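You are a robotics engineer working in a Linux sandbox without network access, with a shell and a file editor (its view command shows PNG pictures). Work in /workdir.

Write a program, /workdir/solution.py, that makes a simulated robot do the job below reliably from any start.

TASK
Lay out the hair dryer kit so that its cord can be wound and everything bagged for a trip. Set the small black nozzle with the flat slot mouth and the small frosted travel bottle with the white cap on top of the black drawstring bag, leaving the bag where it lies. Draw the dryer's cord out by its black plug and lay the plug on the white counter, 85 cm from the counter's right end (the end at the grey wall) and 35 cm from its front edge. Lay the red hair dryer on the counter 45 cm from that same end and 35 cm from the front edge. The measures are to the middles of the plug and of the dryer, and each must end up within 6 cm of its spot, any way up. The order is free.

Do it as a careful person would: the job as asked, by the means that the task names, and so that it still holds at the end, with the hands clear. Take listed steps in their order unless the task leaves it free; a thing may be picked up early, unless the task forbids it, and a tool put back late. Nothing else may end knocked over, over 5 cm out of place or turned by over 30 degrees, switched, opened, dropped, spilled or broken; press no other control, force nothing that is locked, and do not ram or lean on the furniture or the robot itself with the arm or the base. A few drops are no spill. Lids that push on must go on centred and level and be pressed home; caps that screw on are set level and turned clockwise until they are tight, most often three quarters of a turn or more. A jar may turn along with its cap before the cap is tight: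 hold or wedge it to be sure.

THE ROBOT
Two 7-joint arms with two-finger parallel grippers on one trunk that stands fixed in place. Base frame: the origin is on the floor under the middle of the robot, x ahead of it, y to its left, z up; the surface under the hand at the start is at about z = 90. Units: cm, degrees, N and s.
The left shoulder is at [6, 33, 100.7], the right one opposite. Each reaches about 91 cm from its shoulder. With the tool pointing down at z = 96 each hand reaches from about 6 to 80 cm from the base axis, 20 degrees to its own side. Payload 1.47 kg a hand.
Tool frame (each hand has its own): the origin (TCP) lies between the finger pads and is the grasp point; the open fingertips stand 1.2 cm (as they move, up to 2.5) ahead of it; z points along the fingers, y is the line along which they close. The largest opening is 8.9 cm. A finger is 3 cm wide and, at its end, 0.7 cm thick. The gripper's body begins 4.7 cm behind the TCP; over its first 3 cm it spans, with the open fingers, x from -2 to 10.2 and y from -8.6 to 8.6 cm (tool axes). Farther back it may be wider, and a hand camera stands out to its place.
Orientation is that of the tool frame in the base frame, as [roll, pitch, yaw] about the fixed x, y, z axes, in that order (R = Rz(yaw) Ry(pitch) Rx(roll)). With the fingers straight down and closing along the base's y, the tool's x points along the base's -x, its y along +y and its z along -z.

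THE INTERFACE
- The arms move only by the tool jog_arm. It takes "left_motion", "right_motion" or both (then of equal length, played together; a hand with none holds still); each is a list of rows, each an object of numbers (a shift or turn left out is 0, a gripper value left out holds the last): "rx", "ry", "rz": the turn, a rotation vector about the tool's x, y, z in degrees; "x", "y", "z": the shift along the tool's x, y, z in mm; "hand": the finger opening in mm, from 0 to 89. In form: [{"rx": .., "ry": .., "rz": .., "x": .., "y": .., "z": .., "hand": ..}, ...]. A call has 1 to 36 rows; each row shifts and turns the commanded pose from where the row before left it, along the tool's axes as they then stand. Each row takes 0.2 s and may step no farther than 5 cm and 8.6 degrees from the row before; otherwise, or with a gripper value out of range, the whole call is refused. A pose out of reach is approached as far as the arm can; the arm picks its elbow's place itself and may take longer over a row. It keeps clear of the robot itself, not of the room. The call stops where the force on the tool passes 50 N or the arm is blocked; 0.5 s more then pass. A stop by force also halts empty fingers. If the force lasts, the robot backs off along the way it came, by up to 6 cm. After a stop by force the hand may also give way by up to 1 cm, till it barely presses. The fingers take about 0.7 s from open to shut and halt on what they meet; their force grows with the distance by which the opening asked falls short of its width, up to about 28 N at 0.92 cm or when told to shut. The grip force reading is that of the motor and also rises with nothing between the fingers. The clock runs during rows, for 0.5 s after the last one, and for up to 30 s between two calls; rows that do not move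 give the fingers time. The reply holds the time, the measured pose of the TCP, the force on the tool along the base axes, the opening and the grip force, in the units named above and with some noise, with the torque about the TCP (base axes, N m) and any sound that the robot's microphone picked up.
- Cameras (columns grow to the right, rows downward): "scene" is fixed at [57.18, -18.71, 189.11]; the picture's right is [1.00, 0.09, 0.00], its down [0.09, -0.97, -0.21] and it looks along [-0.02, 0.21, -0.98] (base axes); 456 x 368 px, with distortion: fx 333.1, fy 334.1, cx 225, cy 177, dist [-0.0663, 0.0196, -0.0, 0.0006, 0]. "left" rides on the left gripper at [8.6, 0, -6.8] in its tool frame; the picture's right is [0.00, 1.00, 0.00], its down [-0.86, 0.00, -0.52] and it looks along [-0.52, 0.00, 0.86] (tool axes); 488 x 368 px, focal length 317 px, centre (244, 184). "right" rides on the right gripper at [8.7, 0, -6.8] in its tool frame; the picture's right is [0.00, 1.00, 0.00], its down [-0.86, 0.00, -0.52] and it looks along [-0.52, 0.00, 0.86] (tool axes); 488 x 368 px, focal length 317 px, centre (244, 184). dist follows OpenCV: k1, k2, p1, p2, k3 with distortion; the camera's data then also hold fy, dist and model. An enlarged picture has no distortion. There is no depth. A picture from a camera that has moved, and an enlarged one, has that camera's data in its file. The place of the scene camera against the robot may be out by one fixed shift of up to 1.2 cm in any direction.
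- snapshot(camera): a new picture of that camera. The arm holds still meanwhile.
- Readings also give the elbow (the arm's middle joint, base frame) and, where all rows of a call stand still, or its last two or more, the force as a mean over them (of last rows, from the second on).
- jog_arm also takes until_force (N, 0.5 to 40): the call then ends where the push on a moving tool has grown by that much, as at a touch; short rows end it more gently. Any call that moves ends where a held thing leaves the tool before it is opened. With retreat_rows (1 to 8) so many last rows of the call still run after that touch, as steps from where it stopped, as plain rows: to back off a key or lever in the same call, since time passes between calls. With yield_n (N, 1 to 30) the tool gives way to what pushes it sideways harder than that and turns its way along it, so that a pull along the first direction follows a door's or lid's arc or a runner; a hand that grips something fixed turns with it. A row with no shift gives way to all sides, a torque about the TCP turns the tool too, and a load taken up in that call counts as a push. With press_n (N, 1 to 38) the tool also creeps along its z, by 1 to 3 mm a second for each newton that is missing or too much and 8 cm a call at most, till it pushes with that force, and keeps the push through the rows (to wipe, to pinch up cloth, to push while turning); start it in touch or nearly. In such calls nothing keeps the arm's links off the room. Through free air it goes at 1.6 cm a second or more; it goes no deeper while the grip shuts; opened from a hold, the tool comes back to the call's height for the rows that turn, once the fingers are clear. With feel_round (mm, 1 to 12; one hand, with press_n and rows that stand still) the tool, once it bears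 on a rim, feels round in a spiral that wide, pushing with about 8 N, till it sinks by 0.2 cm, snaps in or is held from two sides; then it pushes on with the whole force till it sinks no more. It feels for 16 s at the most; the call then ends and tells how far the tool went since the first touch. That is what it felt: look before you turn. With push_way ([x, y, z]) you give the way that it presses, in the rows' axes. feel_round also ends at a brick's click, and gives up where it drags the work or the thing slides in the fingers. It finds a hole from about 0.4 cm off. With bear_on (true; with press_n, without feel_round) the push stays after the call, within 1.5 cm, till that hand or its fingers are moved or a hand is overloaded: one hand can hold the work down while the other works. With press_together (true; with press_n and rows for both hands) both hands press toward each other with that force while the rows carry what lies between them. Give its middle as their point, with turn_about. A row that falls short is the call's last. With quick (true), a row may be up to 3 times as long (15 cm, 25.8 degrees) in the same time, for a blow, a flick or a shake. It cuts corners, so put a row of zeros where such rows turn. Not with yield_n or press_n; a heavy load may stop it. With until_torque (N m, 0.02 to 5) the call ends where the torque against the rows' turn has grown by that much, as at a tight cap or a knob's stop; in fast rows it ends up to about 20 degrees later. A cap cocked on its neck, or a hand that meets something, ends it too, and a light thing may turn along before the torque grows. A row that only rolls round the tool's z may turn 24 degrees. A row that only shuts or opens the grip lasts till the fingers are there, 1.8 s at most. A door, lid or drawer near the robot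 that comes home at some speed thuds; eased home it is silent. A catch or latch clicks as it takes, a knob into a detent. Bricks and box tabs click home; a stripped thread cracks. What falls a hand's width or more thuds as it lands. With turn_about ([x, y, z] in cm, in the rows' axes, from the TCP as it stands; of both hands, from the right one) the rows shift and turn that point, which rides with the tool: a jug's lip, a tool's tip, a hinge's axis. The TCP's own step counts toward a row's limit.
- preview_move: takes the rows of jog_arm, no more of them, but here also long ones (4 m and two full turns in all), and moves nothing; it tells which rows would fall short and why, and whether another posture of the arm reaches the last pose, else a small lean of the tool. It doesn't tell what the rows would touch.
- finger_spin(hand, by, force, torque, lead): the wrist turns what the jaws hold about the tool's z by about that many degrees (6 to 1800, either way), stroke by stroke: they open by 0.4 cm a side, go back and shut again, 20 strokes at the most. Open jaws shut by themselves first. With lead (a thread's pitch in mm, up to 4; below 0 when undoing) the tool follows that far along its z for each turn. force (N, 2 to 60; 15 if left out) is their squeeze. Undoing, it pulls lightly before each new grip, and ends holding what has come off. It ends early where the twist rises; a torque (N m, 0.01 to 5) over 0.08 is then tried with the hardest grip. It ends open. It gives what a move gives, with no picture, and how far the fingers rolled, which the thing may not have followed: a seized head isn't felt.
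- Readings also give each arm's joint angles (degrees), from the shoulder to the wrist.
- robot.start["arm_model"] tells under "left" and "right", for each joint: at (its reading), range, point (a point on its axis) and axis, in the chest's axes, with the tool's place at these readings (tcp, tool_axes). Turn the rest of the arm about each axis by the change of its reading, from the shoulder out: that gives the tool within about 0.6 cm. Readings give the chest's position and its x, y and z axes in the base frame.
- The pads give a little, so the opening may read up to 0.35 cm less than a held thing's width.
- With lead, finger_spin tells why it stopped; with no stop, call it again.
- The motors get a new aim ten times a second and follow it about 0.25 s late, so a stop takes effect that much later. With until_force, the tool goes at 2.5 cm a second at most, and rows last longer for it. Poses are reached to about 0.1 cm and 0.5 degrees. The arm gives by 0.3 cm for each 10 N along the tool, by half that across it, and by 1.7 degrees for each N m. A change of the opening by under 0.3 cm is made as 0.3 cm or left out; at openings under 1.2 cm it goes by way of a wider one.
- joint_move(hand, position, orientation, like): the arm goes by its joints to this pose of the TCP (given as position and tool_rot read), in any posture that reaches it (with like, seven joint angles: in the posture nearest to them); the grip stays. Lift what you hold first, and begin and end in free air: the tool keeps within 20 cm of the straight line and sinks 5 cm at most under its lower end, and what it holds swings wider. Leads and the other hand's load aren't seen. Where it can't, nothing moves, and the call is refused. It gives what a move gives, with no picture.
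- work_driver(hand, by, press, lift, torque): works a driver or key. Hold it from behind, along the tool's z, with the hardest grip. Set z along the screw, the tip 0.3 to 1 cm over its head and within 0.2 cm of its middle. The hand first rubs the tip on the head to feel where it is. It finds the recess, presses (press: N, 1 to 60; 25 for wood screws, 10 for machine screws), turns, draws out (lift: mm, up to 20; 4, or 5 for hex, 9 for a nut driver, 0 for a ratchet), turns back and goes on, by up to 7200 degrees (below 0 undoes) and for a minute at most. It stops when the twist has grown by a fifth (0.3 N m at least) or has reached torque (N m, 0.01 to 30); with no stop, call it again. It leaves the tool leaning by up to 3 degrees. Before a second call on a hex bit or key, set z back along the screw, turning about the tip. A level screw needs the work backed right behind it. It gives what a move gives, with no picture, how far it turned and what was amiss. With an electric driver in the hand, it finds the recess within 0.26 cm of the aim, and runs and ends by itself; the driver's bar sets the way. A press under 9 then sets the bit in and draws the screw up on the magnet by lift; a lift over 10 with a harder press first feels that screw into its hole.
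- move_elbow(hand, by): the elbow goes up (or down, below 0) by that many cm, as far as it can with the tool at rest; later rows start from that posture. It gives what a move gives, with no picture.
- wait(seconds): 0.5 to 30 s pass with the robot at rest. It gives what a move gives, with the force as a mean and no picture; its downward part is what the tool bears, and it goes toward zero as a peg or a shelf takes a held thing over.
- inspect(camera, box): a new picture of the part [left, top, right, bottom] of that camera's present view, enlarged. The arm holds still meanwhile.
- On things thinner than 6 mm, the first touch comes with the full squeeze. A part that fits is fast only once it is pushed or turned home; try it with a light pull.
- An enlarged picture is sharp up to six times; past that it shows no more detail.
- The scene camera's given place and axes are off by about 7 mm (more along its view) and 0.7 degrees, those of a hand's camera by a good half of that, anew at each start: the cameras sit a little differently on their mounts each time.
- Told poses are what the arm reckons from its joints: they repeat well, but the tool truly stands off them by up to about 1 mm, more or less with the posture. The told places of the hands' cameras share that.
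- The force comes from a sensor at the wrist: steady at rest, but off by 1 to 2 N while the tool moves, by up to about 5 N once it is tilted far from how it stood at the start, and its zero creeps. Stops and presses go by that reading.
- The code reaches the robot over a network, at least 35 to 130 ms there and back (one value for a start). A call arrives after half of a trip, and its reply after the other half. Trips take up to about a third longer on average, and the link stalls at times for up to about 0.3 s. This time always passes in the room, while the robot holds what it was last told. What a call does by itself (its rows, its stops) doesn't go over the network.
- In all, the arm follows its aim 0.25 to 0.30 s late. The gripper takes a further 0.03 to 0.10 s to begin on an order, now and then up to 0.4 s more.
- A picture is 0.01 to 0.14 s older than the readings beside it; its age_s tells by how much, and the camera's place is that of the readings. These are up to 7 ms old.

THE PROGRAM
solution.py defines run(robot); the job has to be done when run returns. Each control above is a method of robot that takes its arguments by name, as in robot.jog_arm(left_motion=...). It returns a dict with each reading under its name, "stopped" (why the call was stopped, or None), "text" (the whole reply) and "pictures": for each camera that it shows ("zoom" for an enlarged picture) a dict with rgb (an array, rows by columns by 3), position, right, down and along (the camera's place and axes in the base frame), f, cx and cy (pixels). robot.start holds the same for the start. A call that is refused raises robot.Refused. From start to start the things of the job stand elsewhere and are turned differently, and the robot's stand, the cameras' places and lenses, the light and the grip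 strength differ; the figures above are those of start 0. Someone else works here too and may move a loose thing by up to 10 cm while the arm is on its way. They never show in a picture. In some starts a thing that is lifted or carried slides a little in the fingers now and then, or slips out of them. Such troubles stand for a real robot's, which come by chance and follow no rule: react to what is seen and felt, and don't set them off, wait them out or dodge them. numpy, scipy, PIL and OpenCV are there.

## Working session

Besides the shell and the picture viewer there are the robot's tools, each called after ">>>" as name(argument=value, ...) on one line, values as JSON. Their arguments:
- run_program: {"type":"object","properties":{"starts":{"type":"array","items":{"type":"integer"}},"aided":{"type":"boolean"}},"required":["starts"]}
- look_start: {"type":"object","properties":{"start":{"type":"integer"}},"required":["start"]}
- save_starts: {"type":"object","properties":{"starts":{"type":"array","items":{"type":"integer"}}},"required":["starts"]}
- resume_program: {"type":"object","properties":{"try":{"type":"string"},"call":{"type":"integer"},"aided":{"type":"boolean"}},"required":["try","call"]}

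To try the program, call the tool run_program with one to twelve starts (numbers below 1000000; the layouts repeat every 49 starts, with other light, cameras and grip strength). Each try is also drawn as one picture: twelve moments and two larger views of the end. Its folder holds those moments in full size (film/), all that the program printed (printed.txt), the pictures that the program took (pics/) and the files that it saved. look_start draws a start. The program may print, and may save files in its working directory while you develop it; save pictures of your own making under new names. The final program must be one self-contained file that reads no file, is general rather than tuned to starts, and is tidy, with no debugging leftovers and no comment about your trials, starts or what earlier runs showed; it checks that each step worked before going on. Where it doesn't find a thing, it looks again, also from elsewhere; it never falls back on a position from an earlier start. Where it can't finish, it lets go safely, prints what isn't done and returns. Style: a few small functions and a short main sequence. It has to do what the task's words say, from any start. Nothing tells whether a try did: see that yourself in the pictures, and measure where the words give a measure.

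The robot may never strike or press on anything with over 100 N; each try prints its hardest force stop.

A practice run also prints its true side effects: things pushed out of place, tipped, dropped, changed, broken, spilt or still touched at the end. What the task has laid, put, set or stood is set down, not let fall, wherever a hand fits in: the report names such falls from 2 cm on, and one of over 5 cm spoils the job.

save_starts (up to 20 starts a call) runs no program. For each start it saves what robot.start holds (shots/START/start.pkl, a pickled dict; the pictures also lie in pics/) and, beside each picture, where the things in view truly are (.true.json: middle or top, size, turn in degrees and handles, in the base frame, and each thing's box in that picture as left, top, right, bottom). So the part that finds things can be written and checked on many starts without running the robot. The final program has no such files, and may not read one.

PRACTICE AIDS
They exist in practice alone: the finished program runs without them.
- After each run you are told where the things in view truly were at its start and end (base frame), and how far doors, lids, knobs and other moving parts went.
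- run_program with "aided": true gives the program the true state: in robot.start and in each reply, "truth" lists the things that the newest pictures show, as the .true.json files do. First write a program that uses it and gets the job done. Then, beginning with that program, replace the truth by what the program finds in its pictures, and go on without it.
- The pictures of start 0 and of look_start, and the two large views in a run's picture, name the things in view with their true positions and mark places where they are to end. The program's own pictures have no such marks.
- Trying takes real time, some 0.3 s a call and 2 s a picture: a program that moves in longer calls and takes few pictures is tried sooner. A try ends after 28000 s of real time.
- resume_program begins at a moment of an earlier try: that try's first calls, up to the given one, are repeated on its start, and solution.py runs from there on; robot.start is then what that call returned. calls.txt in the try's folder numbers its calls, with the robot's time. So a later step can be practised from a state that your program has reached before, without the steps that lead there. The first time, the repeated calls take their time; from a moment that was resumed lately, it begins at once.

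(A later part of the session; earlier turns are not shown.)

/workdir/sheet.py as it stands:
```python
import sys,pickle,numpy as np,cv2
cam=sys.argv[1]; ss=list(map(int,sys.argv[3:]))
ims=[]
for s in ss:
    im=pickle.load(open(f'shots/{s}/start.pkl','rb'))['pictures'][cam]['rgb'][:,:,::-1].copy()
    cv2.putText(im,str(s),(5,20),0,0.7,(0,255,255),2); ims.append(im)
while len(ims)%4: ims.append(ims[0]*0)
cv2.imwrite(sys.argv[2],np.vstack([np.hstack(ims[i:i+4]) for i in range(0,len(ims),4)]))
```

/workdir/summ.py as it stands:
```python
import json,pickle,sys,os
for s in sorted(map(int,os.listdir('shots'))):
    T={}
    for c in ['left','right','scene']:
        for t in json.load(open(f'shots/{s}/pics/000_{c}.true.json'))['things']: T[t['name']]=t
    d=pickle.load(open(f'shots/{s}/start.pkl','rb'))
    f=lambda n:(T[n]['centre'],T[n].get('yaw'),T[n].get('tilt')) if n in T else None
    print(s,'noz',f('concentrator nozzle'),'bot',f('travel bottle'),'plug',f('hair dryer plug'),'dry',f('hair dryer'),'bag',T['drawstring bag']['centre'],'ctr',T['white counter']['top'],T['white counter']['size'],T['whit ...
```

```bash
cd /workdir; python3 summ.py | tail -13;  python3 sheet.py scene pics/s2.png 13 19 25 31 32 33 38 82 40 44 46 48; python3 sheet.py left pics/s3.png 0 1 2 3 4 5 6 7 8 9 10 33
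```

```text
39 noz ([53.7, -11.0, 92.8], 80.0, 0) bot ([40.2, 4.5, 95.1], -168.0, 0) plug ([27.6, 1.0, 90.9], 92.0, 93) dry ([50.0, -28.6, 92.1], 130.0, 98) bag [75.2, -4.8, 91.2] ctr [49.0, 6.0, 90.0] [124.0, 62.0] -90.0 L [36.33, 14.65, 116.01] R [33.87, -19.65, 116.54] cam [ 44.92   7.54 193.13] []
40 noz ([56.3, 11.7, 92.8], -174.0, 0) bot ([37.3, 20.5, 95.1], 115.0, 0) plug ([27.6, 6.0, 90.9], 92.0, 93) dry ([50.0, -23.6, 92.1], 130.0, 98) bag [75.2, 0.2, 91.2] ctr [49.0, 11.0, 90.0] [124.0, 62.0] -90.0 L [33.98, 19.5, 115.75] R [37.96, -9.51, 115.67] cam [ 61.76  21.96 187.18] ['fan wheel']
42 noz ([57.2, 1.7, 92.8], -145.0, 0) bot ([26.5, 10.6, 95.1], -10.0, 0) plug ([27.6, 1.0, 90.9], 92.0, 93) dry ([50.0, -28.6, 92.1], 130.0, 98) bag [75.2, -4.8, 91.2] ctr [49.0, 6.0, 90.0] [124.0, 62.0] -90.0 L [36.54, 14.09, 122.06] R [36.13, -15.07, 123.17] cam [ 39.15 -16.17 192.85] []
43 noz ([62.1, 13.2, 92.8], 8.0, 0) bot ([60.8, 6.5, 95.1], 9.0, 0) plug ([32.6, 6.0, 90.9], 92.0, 93) dry ([55.0, -23.6, 92.1], 130.0, 98) bag [80.2, 0.2, 91.2] ctr [54.0, 11.0, 90.0] [124.0, 62.0] -90.0 L [36.62, 13.95, 119.48] R [36.97, -13.23, 121.67] cam [ 72.73 -11.61 190.32] []
44 noz ([55.6, 2.7, 92.8], -135.0, 0) bot ([42.4, 10.7, 95.1], -54.0, 0) plug ([27.6, 6.0, 90.9], 92.0, 93) dry ([50.0, -23.6, 92.1], 130.0, 98) bag [75.2, 0.2, 91.2] ctr [49.0, 11.0, 90.0] [124.0, 62.0] -90.0 L [36.68, 13.6, 117.93] R [36.58, -14.11, 118.49] cam [ 45.88 -10.99 192.65] []
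45 noz ([40.7, 15.0, 92.8], -107.0, 0) bot ([49.5, 19.4, 95.1], 15.0, 0) plug ([27.6, 6.0, 90.9], 92.0, 93) dry ([50.0, -23.6, 92.1], 130.0, 98) bag [75.2, 0.2, 91.2] ctr [49.0, 11.0, 90.0] [124.0, 62.0] -90.0 L [35.92, 15.59, 115.41] R [37.77, -10.36, 121.7] cam [6.3570e+01 1.4000e-01 1.8838e+02] []
46 noz ([38.2, 15.0, 92.8], 69.0, 0) bot ([60.4, 1.1, 95.1], 128.0, 0) plug ([27.6, 6.0, 90.9], 92.0, 93) dry ([50.0, -23.6, 92.1], 130.0, 98) bag [75.2, 0.2, 91.2] ctr [49.0, 11.0, 90.0] [124.0, 62.0] -90.0 L [35.31, 16.97, 115.99] R [37.38, -11.68, 120.48] cam [ 58.2   -6.42 189.77] []
47 noz ([54.7, 2.9, 92.8], -60.0, 0) bot ([41.8, 27.9, 95.1], -60.0, 0) plug ([27.6, 6.0, 90.9], 92.0, 93) dry ([50.0, -23.6, 92.1], 130.0, 98) bag [75.2, 0.2, 91.2] ctr [49.0, 11.0, 90.0] [124.0, 62.0] -90.0 L [35.8, 15.93, 118.28] R [36.67, -13.79, 123.04] cam [ 69.54 -21.07 187.07] []
48 noz ([56.6, 9.6, 92.8], -38.0, 0) bot ([35.7, 16.8, 95.1], 21.0, 0) plug ([27.6, 6.0, 90.9], 92.0, 93) dry ([50.0, -23.6, 92.1], 130.0, 98) bag [75.2, 0.2, 91.2] ctr [49.0, 11.0, 90.0] [124.0, 62.0] -90.0 L [36.3, 14.52, 122.9] R [37.55, -11.27, 120.08] cam [ 70.59   5.77 189.09] ['fan wheel']
49 noz ([52.6, -3.5, 92.8], 98.0, 0) bot ([43.9, 29.7, 95.1], -49.0, 0) plug ([27.6, 6.0, 90.9], 92.0, 93) dry ([50.0, -23.6, 92.1], 130.0, 98) bag [75.2, 0.2, 91.2] ctr [49.0, 11.0, 90.0] [124.0, 62.0] -90.0 L [36.04, 15.25, 115.78] R [37.64, -10.78, 118.84] cam [ 65.84 -28.39 185.03] []
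50 noz ([40.8, 13.4, 92.8], -81.0, 0) bot ([28.1, 13.9, 95.1], 140.0, 0) plug ([27.6, 6.0, 90.9], 92.0, 93) dry ([50.0, -23.6, 92.1], 130.0, 98) bag [75.2, 0.2, 91.2] ctr [49.0, 11.0, 90.0] [124.0, 62.0] -90.0 L [35.22, 17.12, 124.52] R [30.23, -10.65, 125.59] cam [ 40.19  -4.51 190.26] []
82 noz ([64.2, 18.3, 92.8], -175.0, 0) bot ([43.8, 32.3, 95.1], -95.0, 0) plug ([32.6, 6.0, 90.9], 92.0, 93) dry ([55.0, -23.6, 92.1], 130.0, 98) bag [80.2, 0.2, 91.2] ctr [54.0, 11.0, 90.0] [124.0, 62.0] -90.0 L [33.11, 20.97, 117.52] R [37.27, -12.04, 118.74] cam [ 49.63   3.68 190.77] []
131 noz ([64.2, 18.3, 92.8], -175.0, 0) bot ([43.8, 32.3, 95.1], -95.0, 0) plug ([32.6, 6.0, 90.9], 92.0, 93) dry ([55.0, -23.6, 92.1], 130.0, 98) bag [80.2, 0.2, 91.2] ctr [54.0, 11.0, 90.0] [124.0, 62.0] -90.0 L [35.23, 17.1, 123.0] R [31.22, -7.08, 125.92] cam [ 54.99 -10.54 190.4 ] []
```

View /workdir/pics/s2.png

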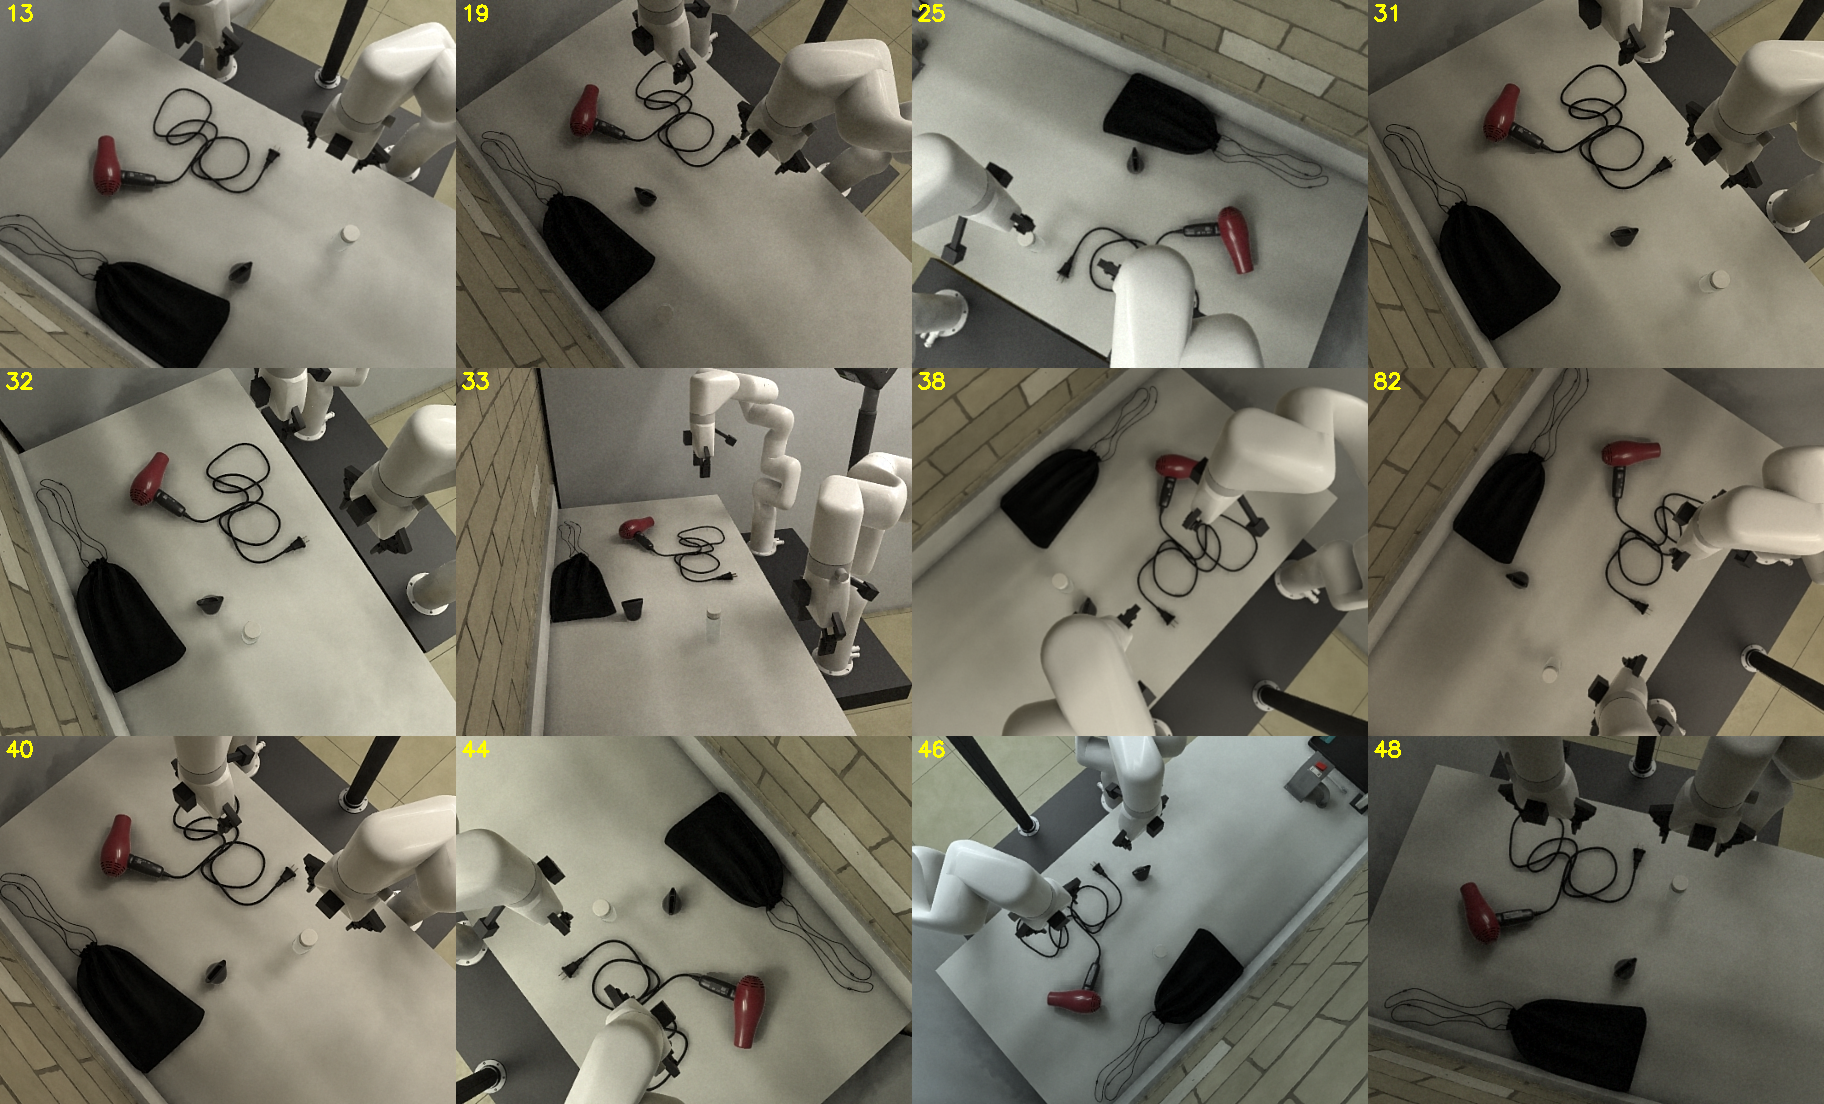

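View /workdir/pics/s3.png

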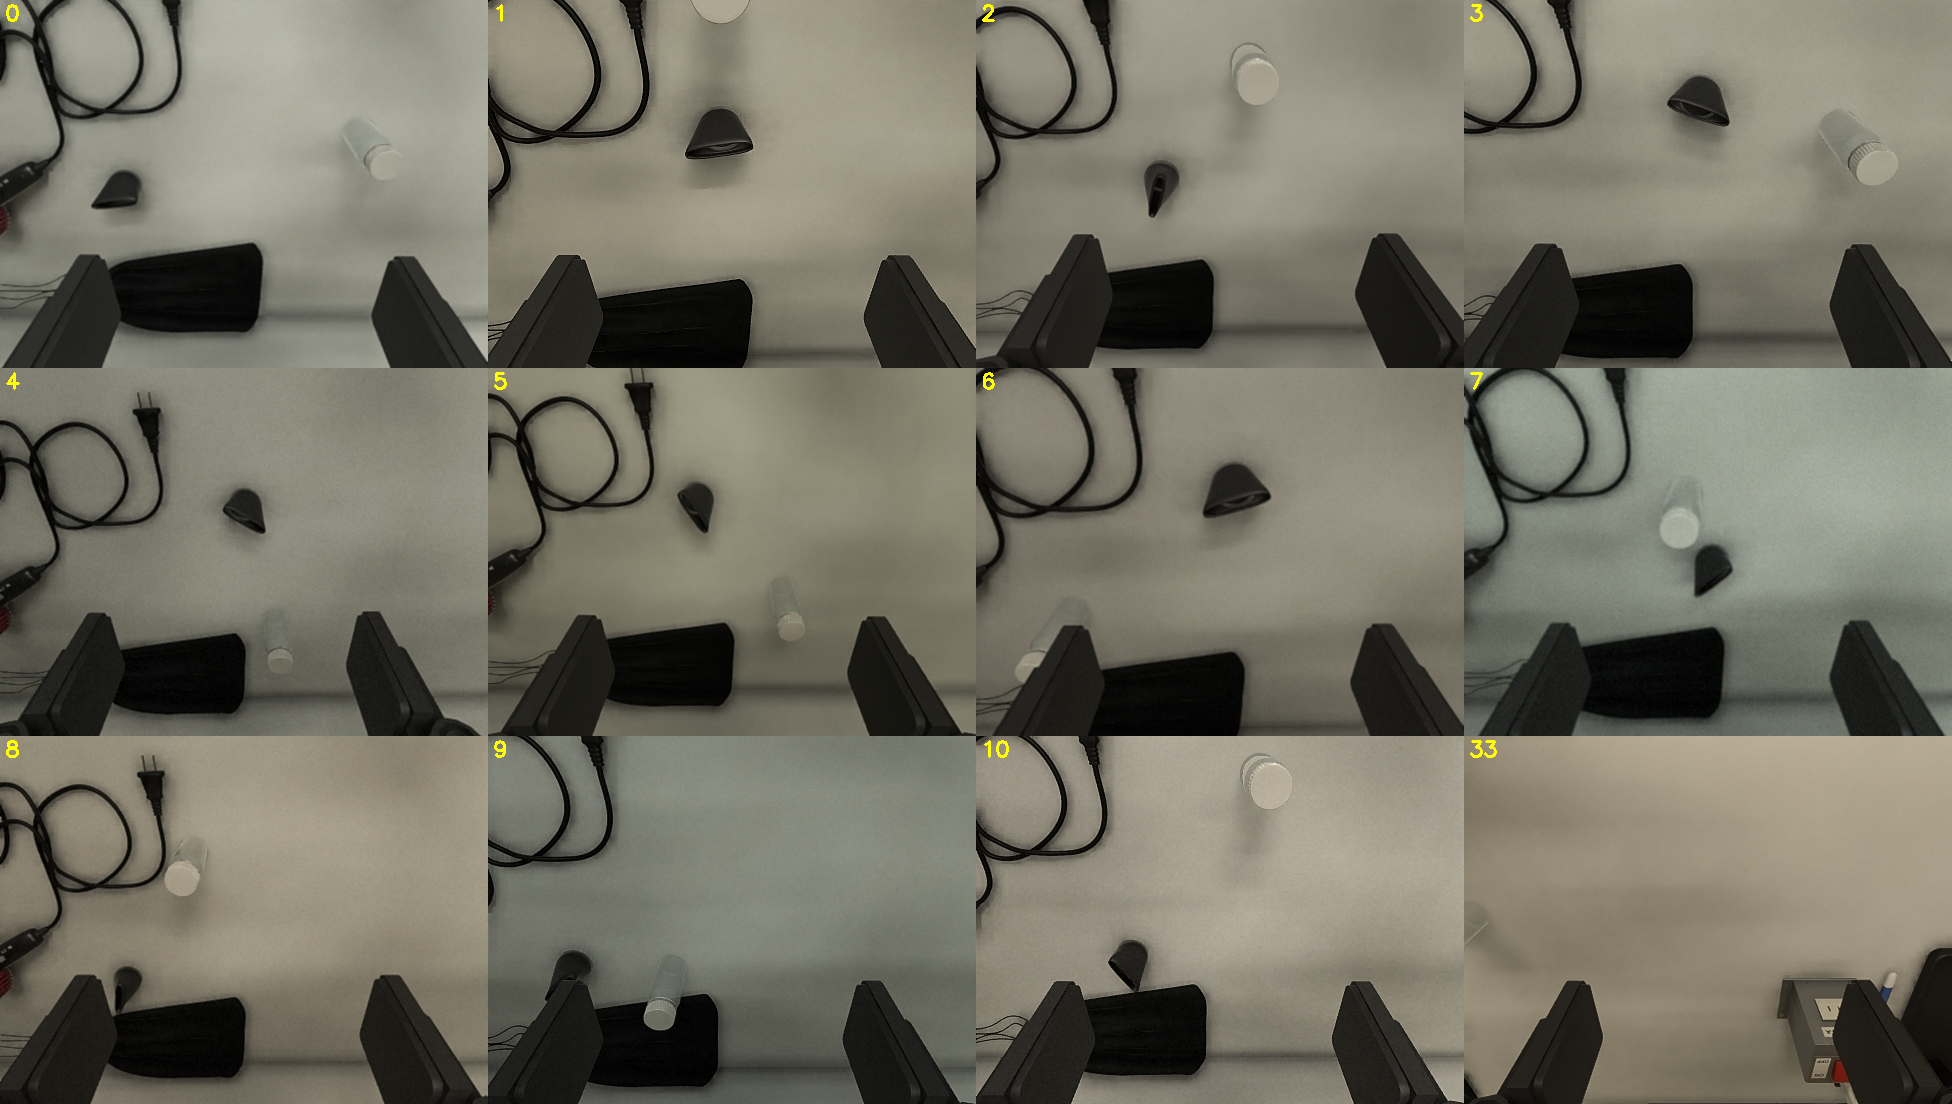

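```bash
cd /workdir; python3 - <<'E'
import pickle,os,numpy as np
L=[];R=[]
for s in sorted(map(int,os.listdir('shots'))):
    d=pickle.load(open(f'shots/{s}/start.pkl','rb'))
    L.append(d['left_joint angles']+d['left_tool_rot']);R.append(d['right_joint angles']+d['right_tool_rot'])
    if s in (2,8,18,21,33): print(s,L[-1],R[-1],d['pictures']['left']['f'],d['pictures']['right']['f'],d['pictures']['scene']['f'],d['pictures']['left'].keys(), d['chest position'])
np.set_printoptions(suppress=True,linewidth=200)
for A in (L,R): print(np.min(A,0),np.max(A,0))
E
mkdir -p dev; cat > dev/motion.py <<'E'
import numpy as np
import cv2
from scipy.spatial.transform import Rotation


def frame(azimuth, tilt):
    a, t = np.radians([azimuth, tilt])
    z = np.array([np.sin(t) * np.cos(a), np.sin(t) * np.sin(a), -np.cos(t)])
    x = np.array([np.cos(t) * np.cos(a), np.cos(t) * np.sin(a), np.sin(t)])
    return np.column_stack([x, np.cross(z, x), z])


class Arm:
    def __init__(self, robot, side):
        self.robot, self.side = robot, side
        self.azimuth = -180.0 if side == "left" else 180.0
        self.tilt = 0.0
        self.read(robot.start)

    def read(self, reply):
        self.reply = reply
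        self.position = np.array(reply[self.side + "_position"], float)
        self.axes = Rotation.from_euler("xyz", reply[self.side + "_tool_rot"], degrees=True).as_matrix()
        self.opening = reply[self.side + "_opening"]
        self.force = np.array(reply[self.side + "_contact_force"], float)
        return reply

    def jog(self, rows, **options):
        return self.read(self.robot.jog_arm(**{self.side + "_motion": rows}, **options))

    def move(self, position, azimuth=None, tilt=None, step=4.0, hand=None, **options):
        azimuth = self.azimuth if azimuth is None else azimuth
        tilt = self.tilt if tilt is None else tilt
        a = np.r_[self.position, self.azimuth, self.tilt]
        b = np.r_[position, azimuth, tilt]
        n = int(np.ceil(max(np.linalg.norm(b[:3] - a[:3]) / step, np.linalg.norm(b[3:] - a[3:]) / 7.0, 1)))
        rows, p, axes = [], self.position, self.axes
        for q in np.linspace(a, b, n + 1)[1:]:
            new = frame(*q[3:])
            turn = Rotation.from_matrix(axes.T @ new).as_rotvec(degrees=True)
            shift = axes.T @ (q[:3] - p) * 10
            rows.append(dict(zip(("rx", "ry", "rz", "x", "y", "z"), map(float, np.r_[turn, shift]))))
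            if hand is not None:
                rows[-1]["hand"] = hand
            p, axes = q[:3], new
        for i in range(0, n, 36):
            r = self.jog(rows[i:i + 36], **options)
            if r["stopped"]:
                break
        self.azimuth, self.tilt = azimuth, tilt
        print(self.side, "move", np.round(b, 1), "->", self.position, "angle err %.1f" % np.degrees(Rotation.from_matrix(self.axes.T @ frame(azimuth, tilt)).magnitude()),
              "F", self.force, "open", self.opening, "J", r[self.side + "_joint angles"], "elbow", r[self.side + "_elbow"], r["stopped"], list(r["pictures"]))
        return r

    def grip(self, width):
        r = self.jog([{"hand": width}, {"hand": width}])
        print(self.side, "grip", width, self.opening, r[self.side + "_finger_force"], self.force, self.position)
        return r

    def look(self):
        return self.robot.snapshot(camera=self.side)["pictures"][self.side]
E
cat dev/motion.py > solution.py; cat >> solution.py <<'E'

def run(robot):
    L, R = Arm(robot, "left"), Arm(robot, "right")
    r = R.move([40, -35, 125], 0, 31)
    print(r["text"]); print(r.keys())
    R.look()
    R.move([45, -24, 106], 0, 31); R.look()
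    R.move([30, -45, 130], 0, 20); R.look()
    r = L.move([45, 20, 125], 0, 31); L.look()
    L.move([48, -3.5, 101], -30, 31); L.look()
    L.move([44, 2, 99], -35, 60); L.look()
    L.move([58, 8, 102], -20, 70); L.look()
    L.move([68, 8, 110], -20, 35); L.look()
    L.move([40, 29.7, 108], 0, 31); L.look()
    L.move([26, 6, 104], -20, 20); L.look()
    robot.snapshot(camera="scene")
E
```

```text
2 [78.3, -30.4, -31.1, 97.1, -15.9, 108.8, -134.4, -179.8, -0.1, -179.9] [-60.6, -41.9, 28.8, 102.4, 20.4, 114.5, 150.6, -179.8, -0.2, 179.8] 316.7 316.7 340.9 dict_keys(['position', 'right', 'down', 'along', 'f', 'cx', 'cy', 'age_s', 'rgb']) [0.01, -0.01, 100.7]
8 [42.1, -18.1, -0.4, 84.6, -0.1, 113.5, -138.3, -180.0, 0.0, 180.0] [75.8, -28.0, -29.4, 88.5, -14.8, 115.5, -137.2, 179.9, 0.1, -180.0] 316.7 316.7 341.3 dict_keys(['position', 'right', 'down', 'along', 'f', 'cx', 'cy', 'age_s', 'rgb']) [0.01, 0.01, 100.69]
18 [65.3, -24.1, -24.5, 92.1, -10.4, 109.8, -140.9, 180.0, 0.1, 180.0] [-67.3, -35.3, 47.7, 114.3, 25.4, 91.0, 155.1, -180.0, 0.1, 180.0] 316.7 316.7 361.3 dict_keys(['position', 'right', 'down', 'along', 'f', 'cx', 'cy', 'age_s', 'rgb']) [-0.01, 0.0, 100.7]
21 [78.1, -42.4, -35.7, 100.6, -25.5, 113.7, -140.7, 180.0, 0.0, 180.0] [40.3, -11.5, 3.9, 79.4, 0.8, 112.0, -135.4, 180.0, 0.0, 179.9] 316.7 316.7 346.5 dict_keys(['position', 'right', 'down', 'along', 'f', 'cx', 'cy', 'age_s', 'rgb']) [-0.01, -0.0, 100.7]
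33 [-35.7, -10.8, -11.4, 91.8, -2.1, 98.8, 132.7, -180.0, 0.0, 180.0] [33.2, -7.3, 2.7, 81.2, 0.3, 106.1, -143.9, 180.0, 0.0, 179.9] 316.7 316.7 468.4 dict_keys(['position', 'right', 'down', 'along', 'f', 'cx', 'cy', 'age_s', 'rgb']) [-0.01, 0.0, 100.7]
[ -35.7  -42.4  -35.7   81.7  -25.5   94.9 -146.9 -180.    -0.1 -180. ] [ 78.3 -10.8  -0.4 112.3  -0.1 116.9 132.7 180.    0.2 180. ]
[ -67.3  -44.1  -31.1   78.4  -24.3   91.  -144.7 -180.    -0.2 -180. ] [ 75.8  -7.3  47.7 114.3  25.4 118.8 155.1 180.    0.2 180. ]
```

>>> run_program(starts=[0], aided=true)

```text
start 0: the program ran to its end; ended at 33 s after 21 calls; force stops 0; side effects: none; picture: runs/004_start0/film.png
truly, at the start (base frame, cm): concentrator nozzle middle [52.6, -3.5, 92.8], turned 98.0 degrees; drawstring bag middle [75.2, 0.2, 91.2], its own corners [[63.8, 16.1, 90.1], [72.9, -11.5, 91.5], [75.8, -12.0, 92.0], [82.2, 15.0, 94.6]], 58% lying open; travel bottle middle [43.9, 29.7, 95.1], turned -49.0 degrees; hair dryer plug middle [27.6, 6.0, 90.9], turned 92.0 degrees; white counter top [49.0, 11.0, 90.0], turned -90.0 degrees; hair dryer middle [50.0, -23.6, 92.1], turned 130.0 degrees; lid middle [43.9, 29.7, 99.8], turned -49.0 degrees; hair dryer cord middle [34.1, -11.6, 90.5]; hair dryer switch middle [52.0, -20.1, 94.2], slid to 0.0 (shut 0.0, open 2.2)
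truly, at the end (base frame, cm): concentrator nozzle middle [52.6, -3.5, 92.8], turned 98.0 degrees; drawstring bag middle [75.2, 0.2, 91.2], its own corners [[63.8, 16.1, 90.1], [72.9, -11.5, 91.5], [75.8, -12.0, 92.0], [82.2, 15.0, 94.6]], 58% lying open; travel bottle middle [43.9, 29.7, 95.1], turned -49.0 degrees; hair dryer plug middle [27.6, 6.0, 90.9], turned 92.0 degrees; white counter top [49.0, 11.0, 90.0], turned -90.0 degrees; hair dryer middle [50.0, -23.6, 92.1], turned 130.0 degrees; hair dryer cord middle [34.1, -11.6, 90.5]; lid middle [43.9, 29.7, 99.8], turned -49.0 degrees
truly, parts that move: hair dryer switch slides from 0 (shut) to 22 (open) mm: 0 at the start, 0 to 0 on the way, 0 at the end; fan wheel turns from 0 (shut) to 360 (open) degrees: 0 at the start, 0 to 0 on the way, 0 at the end
contact_force: [-0.1, 0.0, 0.0]
right_ft_torque: [-0.01, -0.01, 0.0]
right_opening: 8.88
right_finger_force: 0.1
right_joint angles: [-12.0, -42.7, 3.2, 117.1, 7.3, 75.1, -9.2]
right_elbow: [-9.61, -29.4, 125.81]
right joints allow a turn about the tool's z of: [220.0, -220.0]
chest position: [0.01, 0.0, 100.69]
chest axes: [[1.0, 0.0, 0.0], [0.0, 1.0, 0.0001], [0.0, -0.0001, 1.0]]
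dict_keys(['stopped', 'text', 'time_s', 'left_position', 'left_tool_rot', 'left_contact_force', 'left_ft_torque', 'left_opening', 'left_finger_force', 'left_joint angles', 'left_elbow', 'right_position', 'right_tool_rot', 'right_contact_force', 'right_ft_torque', 'right_opening', 'right_finger_force', 'right_joint angles', 'right_elbow', "right joints allow a turn about the tool's z of", 'chest position', 'chest axes', 'truth', 'pictures'])
right move [ 45 -24 106   0  31] -> [ 45.11 -23.94 105.91] angle err 0.6 F [ 0.1  0.3 -0.1] open 8.88 J [-10.5, -41.0, 23.3, 146.2, 12.8, 41.9, 4.7] elbow [-8.9, -28.11, 125.99] None []
right move [ 30 -45 130   0  20] -> [ 29.98 -45.17 129.85] angle err 0.6 F [0.4 0.1 0. ] open 8.88 J [-11.4, -39.0, -11.0, 98.2, 0.7, 101.4, -21.3] elbow [-8.4, -31.09, 126.7] None []
left move [ 45  20 125   0  31] -> [ 45.04  20.08 124.99] angle err 0.3 F [-0.1  0.1 -0.1] open 8.88 J [10.4, -29.7, 9.3, 108.9, -5.5, 71.3, 20.2] elbow [-4.01, 34.0, 128.7] None []
left move [ 48.   -3.5 101.  -30.   31. ] -> [ 48.02  -3.52 100.99] angle err 0.3 F [0.1 0.7 0.1] open 8.88 J [18.9, -3.4, 23.1, 125.3, -11.0, 28.0, 20.6] elbow [8.31, 30.1, 130.19] None []
left move [ 44   2  99 -35  60] -> [44.02  2.09 99.01] angle err 0.1 F [-0.2  0.2 -0.3] open 8.88 J [-11.8, -16.3, 47.2, 159.7, -13.5, -29.8, 21.8] elbow [2.1, 28.2, 129.8] None []
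left move [ 58   8 102 -20  70] -> [ 57.89   7.83 102.05] angle err 0.2 F [ 0.1  0.2 -0.3] open 8.88 J [-24.9, 14.2, 63.6, 141.4, 30.2, -45.1, -28.8] elbow [16.6, 32.7, 128.5] None []
left move [ 68   8 110 -20  35] -> [ 68.05   8.02 110.  ] angle err 0.3 F [0.2 0.1 0.1] open 8.88 J [75.2, 23.8, -63.9, 92.9, 31.7, 42.8, -16.8] elbow [14.1, 20.7, 126.6] None []
left move [ 40.   29.7 108.    0.   31. ] -> [ 40.04  29.82 107.97] angle err 0.2 F [ 0.2  0.2 -0.3] open 8.88 J [147.8, 60.2, -153.2, 149.1, 34.1, 59.1, -22.1] elbow [-12.3, 18.72, 119.31] None []
left move [ 26   6 104 -20  20] -> [ 25.96   6.04 104.02] angle err 0.4 F [0.  0.5 0.2] open 8.88 J [159.9, 79.7, -134.6, 141.2, 51.6, 87.7, -12.0] elbow [-19.16, 19.79, 109.61] None []
```

```bash
cd /workdir; ls runs/004_start0 runs/004_start0/pics; cat runs/004_start0/calls.txt | cut -c1-150; head -c 1500 runs/004_start0/printed.txt
cat > dev/mont.py <<'E'
import sys,cv2,numpy as np
out=sys.argv[1]; cols=int(sys.argv[2]); ims=[]
for f in sys.argv[3:]:
    im=cv2.imread(f); im=cv2.resize(im,(488,368)) if im.shape[:2]!=(368,488) else im
    cv2.putText(im,'/'.join(f.split('/')[-3::2])[-34:],(4,16),0,0.5,(0,255,255),1); ims.append(im)
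while len(ims)%cols: ims.append(ims[0]*0)
cv2.imwrite(out,np.vstack([np.hstack(ims[i:i+cols]) for i in range(0,len(ims),cols)]))
E
python3 dev/mont.py pics/m.png 3 $(ls runs/004_start0/pics/*.png | grep -v 000_ | head -9)
```

```text
runs/004_start0:
calls.txt
film
film.png
pics
printed.txt
solution.py

runs/004_start0/pics:
000_left.json
000_left.png
000_right.json
000_right.png
000_scene.json
000_scene.png
003_right.json
003_right.png
005_right.json
005_right.png
007_right.json
007_right.png
010_left.json
010_left.png
012_left.json
012_left.png
014_left.json
014_left.png
017_left.json
017_left.png
019_left.json
019_left.png
022_left.json
022_left.png
024_left.json
024_left.png
025_scene.json
025_scene.png
1 6.0 s jog_arm
2 6.0 s snapshot
3 7.8 s jog_arm
4 7.8 s snapshot
5 10.2 s jog_arm
6 10.2 s snapshot
7 16.1 s jog_arm
8 16.2 s snapshot
9 19.3 s jog_arm
10 19.3 s snapshot
11 20.9 s jog_arm
12 20.9 s snapshot
13 23.1 s jog_arm
14 23.1 s snapshot
15 27.4 s jog_arm
16 27.4 s snapshot
17 30.6 s jog_arm
18 30.6 s snapshot
19 33.4 s jog_arm
20 33.4 s snapshot
21 33.5 s snapshot
right move [ 40 -35 125   0  31] -> [ 40.09 -35.04 125.  ] angle err 0.4 F [-0.1  0.   0. ] open 8.88 J [-12.0, -42.7, 3.2, 117.1, 7.3, 75.1, -9.2] elbow [-9.61, -29.4, 125.81] None []
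time_s: 6.0
left_position: [36.49, 14.16, 124.96]
left_tool_rot: [-180.0, 0.0, 180.0]
left_contact_force: [-0.1, -0.1, 0.0]
left_ft_torque: [0.0, -0.02, 0.0]
left_opening: 8.88
left_finger_force: 0.1
left_joint angles: [47.1, -12.8, -11.9, 82.0, -2.8, 110.4, -145.5]
left_elbow: [5.81, 34.8, 130.4]
right_position: [40.09, -35.04, 125.0]
right_tool_rot: [-179.8, -30.7, 0.1]
right_contact_force: [-0.1, 0.0, 0.0]
right_ft_torque: [-0.01, -0.01, 0.0]
right_opening: 8.88
right_finger_force: 0.1
right_joint angles: [-12.0, -42.7, 3.2, 117.1, 7.3, 75.1, -9.2]
right_elbow: [-9.61, -29.4, 125.81]
right joints allow a turn about the tool's z of: [220.0, -220.0]
chest position: [0.01, 0.0, 100.69]
chest axes: [[1.0, 0.0, 0.0], [0.0, 1.0, 0.0001], [0.0, -0.0001, 1.0]]
dict_keys(['stopped', 'text', 'time_s', 'left_position', 'left_tool_rot', 'left_contact_force', 'left_ft_torque', 'left_opening', 'left_finger_force', 'left_joint angles', 'left_elbow', 'right_position', 'right_tool_rot', 'right_contact_force', 'right_ft_torque', 'right_opening', 'right_finger_force', 'right_joint angles', 'right_elbow', "right joints allow a turn about the tool's z of", 'chest position', 'chest axes', 'truth', 'pictures'])
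right move [ 45 -24 106   0  31] -> [ 45.11 -23.94 105.91] angle err 0.6 F [ 0.1  0.3 -0.1] open 8.88 J 
```

View /workdir/pics/m.png

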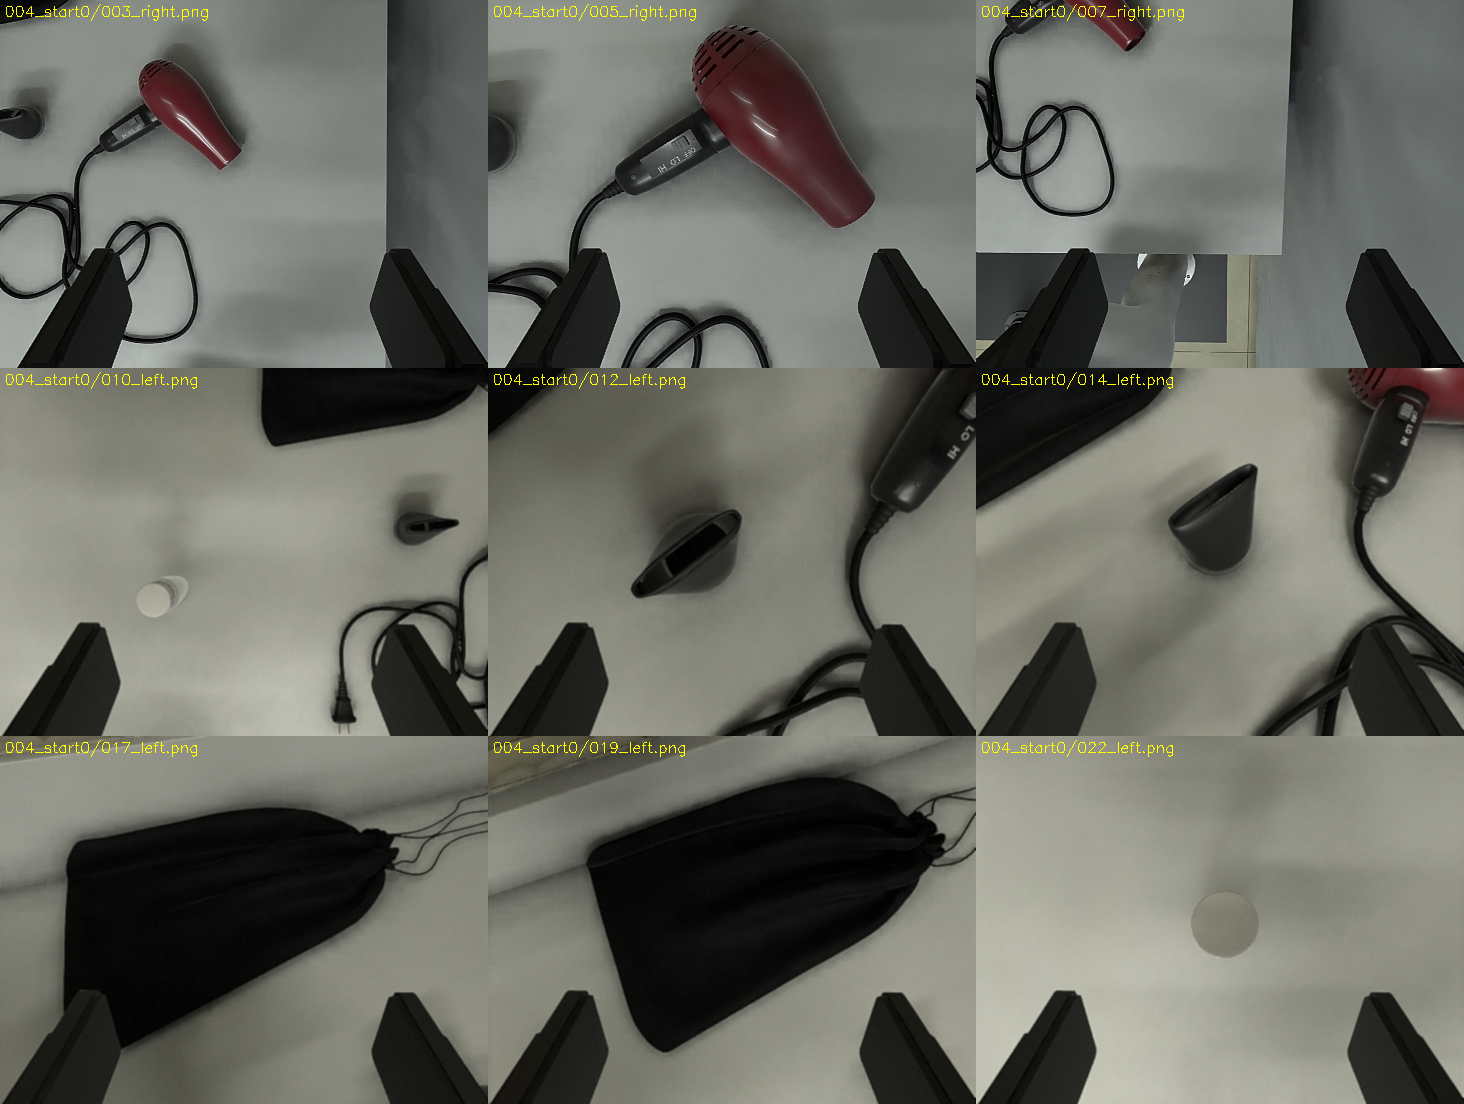

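```bash
cd /workdir; python3 - <<'E'
s=open('dev/motion.py').read()
s+='''
    def swing(self, position, azimuth, tilt):
        sign = -1 if self.side == "left" else 1
        bearing = np.degrees(np.arctan2(position[1] + sign * 33, position[0] - 6))
        like = [sign * bearing, -10, 0, 110, 0, 95 - tilt, sign * (bearing - azimuth)]
        rpy = Rotation.from_matrix(frame(azimuth, tilt)).as_euler("xyz", degrees=True)
        r = self.read(self.robot.joint_move(hand=self.side, position=list(map(float, position)), orientation=list(map(float, rpy)), like=list(map(float, like))))
        self.azimuth, self.tilt = azimuth, tilt
        print(self.side, "swing", position, azimuth, tilt, "->", self.position, r[self.side + "_joint angles"], r["stopped"], r["time_s"])


def truth(robot, *names):
    r = robot.snapshot(camera="scene")
    T = {t["name"]: t for t in r["truth"]}
    for n in names:
        if n in T: print("   TRUE", n, {k: v for k, v in T[n].items() if k in ("centre", "yaw", "tilt", "foot_top_z", "own_corners", "now")})
    return T
'''
open('dev/motion.py','w').write(s)
E
cat dev/motion.py > solution.py; cat >> solution.py <<'E'

def run(robot):
    L, R = Arm(robot, "left"), Arm(robot, "right")
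    T = {t["name"]: t for t in robot.start["truth"]}
    R.swing([35, -35, 125], 0, 31)
    b = np.array(T["travel bottle"]["centre"])
    L.swing([b[0] - 8, b[1], 118], -10, 40)
    z = frame(-10, 40)[:, 2]
    g = np.array([b[0], b[1], 96.6]) - 0.5 * z
    L.move(g - 9 * z); L.look()
    L.move(g, step=2); L.look()
    L.grip(30); L.look()
    L.move(g + [0, 0, 3.5], step=1.5); L.look()
    print(robot.wait(seconds=1)["left_contact_force"])
    truth(robot, "travel bottle")
    z = frame(-20, 40)[:, 2]
    p = np.array([75.5, 9, 96.6]) - 0.5 * z
    L.move([62, 15, p[2] + 3.5], -20, step=3)
    L.move(p + [0, 0, 3.5], -20, step=3); L.look()
    for h in (2, 1.5, 1.2, 0.9, 0.6, 0.3, 0.1):
        L.move(p + [0, 0, h])
        if robot.wait(seconds=0.5)["left_contact_force"][2] > 4: break
    truth(robot, "travel bottle", "drawstring bag")
    L.grip(50); L.grip(70); L.look()
    truth(robot, "travel bottle", "drawstring bag")
    L.move(L.position - 10 * z, step=2); L.look()
    truth(robot, "travel bottle", "drawstring bag")
    n = np.array(T["concentrator nozzle"]["centre"]); a = (T["concentrator nozzle"]["yaw"] - 90 + 120) % 180 - 120
    L.move([n[0] - 4, n[1], 110], a, 35, hand=88); L.look()
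    z = frame(a, 35)[:, 2]
    g = np.array([n[0], n[1], 95.0]) - 0.5 * z
    L.move(g - 6 * z); L.look()
    L.move(g, step=2); L.look()
    L.grip(50); L.look()
    L.move(g + [0, 0, 3.5], step=1.5); L.look()
    truth(robot, "concentrator nozzle")
    z = frame(-30, 35)[:, 2]
    p = np.array([71, 3, 95.0]) - 0.5 * z
    L.move(p + [0, 0, 3.5], -30, step=3); L.look()
    L.move(p + [0, 0, -0.3], step=0.3, until_force=3)
    truth(robot, "concentrator nozzle", "drawstring bag")
    L.grip(80); L.look()
    L.move(L.position - 10 * z, step=2); L.look()
    truth(robot, "concentrator nozzle", "travel bottle", "drawstring bag")
    robot.wait(seconds=10)
    truth(robot, "concentrator nozzle", "travel bottle", "drawstring bag")
E
```

```text
(no output)
```

>>> run_program(starts=[0], aided=true)

```text
start 0: the program ran to its end; ended at 62 s after 59 calls; force stops 0; side effects: none; picture: runs/005_start0/film.png
truly, at the start (base frame, cm): concentrator nozzle middle [52.6, -3.5, 92.8], turned 98.0 degrees; drawstring bag middle [75.2, 0.2, 91.2], its own corners [[63.8, 16.1, 90.1], [72.9, -11.5, 91.5], [75.8, -12.0, 92.0], [82.2, 15.0, 94.6]], 58% lying open; travel bottle middle [43.9, 29.7, 95.1], turned -49.0 degrees; hair dryer plug middle [27.6, 6.0, 90.9], turned 92.0 degrees; white counter top [49.0, 11.0, 90.0], turned -90.0 degrees; hair dryer middle [50.0, -23.6, 92.1], turned 130.0 degrees; lid middle [43.9, 29.7, 99.8], turned -49.0 degrees; hair dryer cord middle [34.1, -11.6, 90.5]; hair dryer switch middle [52.0, -20.1, 94.2], slid to 0.0 (shut 0.0, open 2.2)
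truly, at the end (base frame, cm): concentrator nozzle middle [70.9, 3.1, 92.9], turned 60.0 degrees; drawstring bag middle [75.0, 0.0, 91.2], its own corners [[63.3, 15.3, 90.1], [72.9, -11.5, 91.5], [75.8, -12.0, 92.0], [82.0, 15.0, 94.6]], 59% lying open; travel bottle middle [75.6, 8.9, 95.3], turned -57.0 degrees; hair dryer plug middle [27.6, 6.0, 90.9], turned 92.0 degrees; white counter top [49.0, 11.0, 90.0], turned -90.0 degrees; hair dryer middle [50.0, -23.6, 92.1], turned 130.0 degrees; lid middle [75.6, 8.9, 100.0], turned -57.0 degrees; hair dryer switch middle [52.0, -20.1, 94.2], slid to 0.0 (shut 0.0, open 2.2); drawstring middle [78.1, -24.9, 90.6]; drawstring middle [75.1, -26.2, 90.5]; hair dryer cord middle [34.1, -11.6, 90.5]
truly, parts that move: hair dryer switch slides from 0 (shut) to 22 (open) mm: 0 at the start, 0 to 0 on the way, 0 at the end
 [ 48.9  -4.  100.3   8.   35. ] -> [ 48.91  -4.01 100.31] angle err 0.3 F [-0.2  0.   0.1] open 8.84 J [41.9, 5.1, 8.1, 113.3, -41.1, 49.2, 82.3] elbow [11.31, 27.2, 129.4] None []
left move [52.3 -3.5 95.4  8.  35. ] -> [52.37 -3.56 95.41] angle err 0.3 F [-0.4  0.4  0.3] open 8.84 J [39.9, 11.8, 6.0, 112.8, -45.2, 42.4, 84.1] elbow [14.2, 25.41, 128.31] None []
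left grip 50 6.36 28.0 [0.3 0.1 0.8] [52.34 -3.54 95.39]
left move [52.3 -3.5 98.9  8.  35. ] -> [52.33 -3.54 98.9 ] angle err 0.3 F [ 0.2  0.2 -0.3] open 6.36 J [39.6, 9.4, 6.9, 110.5, -41.7, 46.2, 79.8] elbow [13.29, 26.21, 128.79] None []
   TRUE concentrator nozzle {'centre': [52.6, -3.5, 96.3], 'yaw': 98.0, 'tilt': 0, 'foot_top_z': [93.5, 99.1]}
left move [ 70.8   3.1  98.9 -30.   35. ] -> [70.65  3.14 99.  ] angle err 0.7 F [-0.2  0.2 -0.4] open 6.36 J [7.8, 26.3, 19.2, 94.6, -10.2, 25.2, 0.7] elbow [23.01, 28.9, 124.81] None []
left move [ 70.8   3.1  95.1 -30.   35. ] -> [70.68  3.18 95.53] angle err 0.3 F [-0.2  0.7  0.5] open 6.36 J [8.3, 28.9, 18.3, 96.2, -11.3, 21.7, 0.8] elbow [24.07, 28.69, 124.0] stopped in row 13 (left hand): the force on the tool changed by as much as was asked; the commanded pose now lies on the row's line, as far along as the tool got []
   TRUE concentrator nozzle {'centre': [70.9, 3.0, 92.9], 'yaw': 60.0, 'tilt': 0, 'foot_top_z': [90.1, 95.7]}
   TRUE drawstring bag {'centre': [75.0, 0.0, 91.2], 'own_corners': [[63.3, 15.3, 90.2], [72.9, -11.5, 91.5], [75.8, -12.0, 92.0], [82.0, 15.0, 94.6]]}
left grip 80 8.0 0.2 [-0.2  0.1 -0.2] [70.68  3.18 95.53]
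left move [ 65.7   6.  103.7 -30.   35. ] -> [ 65.79   6.15 103.77] angle err 0.2 F [ 0.2 -0.1 -0.4] open 8.0 J [1.2, 13.0, 24.0, 105.1, -2.1, 28.2, -5.5] elbow [17.2, 30.59, 128.21] None []
   TRUE concentrator nozzle {'centre': [70.9, 3.1, 92.9], 'yaw': 60.0, 'tilt': 0, 'foot_top_z': [90.1, 95.7]}
   TRUE travel bottle {'centre': [75.6, 8.9, 95.3], 'yaw': -57.0, 'tilt': 0, 'foot_top_z': [90.1, 100.4]}
   TRUE drawstring bag {'centre': [75.0, 0.0, 91.2], 'own_corners': [[63.3, 15.3, 90.1], [72.9, -11.5, 91.5], [75.8, -12.0, 92.0], [82.0, 15.0, 94.6]]}
   TRUE concentrator nozzle {'centre': [70.9, 3.1, 92.9], 'yaw': 60.0, 'tilt': 0, 'foot_top_z': [90.1, 95.7]}
   TRUE travel bottle {'centre': [75.6, 8.9, 95.3], 'yaw': -57.0, 'tilt': 0, 'foot_top_z': [90.1, 100.4]}
   TRUE drawstring bag {'centre': [75.0, 0.0, 91.2], 'own_corners': [[63.3, 15.3, 90.1], [72.9, -11.5, 91.5], [75.8, -12.0, 92.0], [82.0, 15.0, 94.6]]}
```

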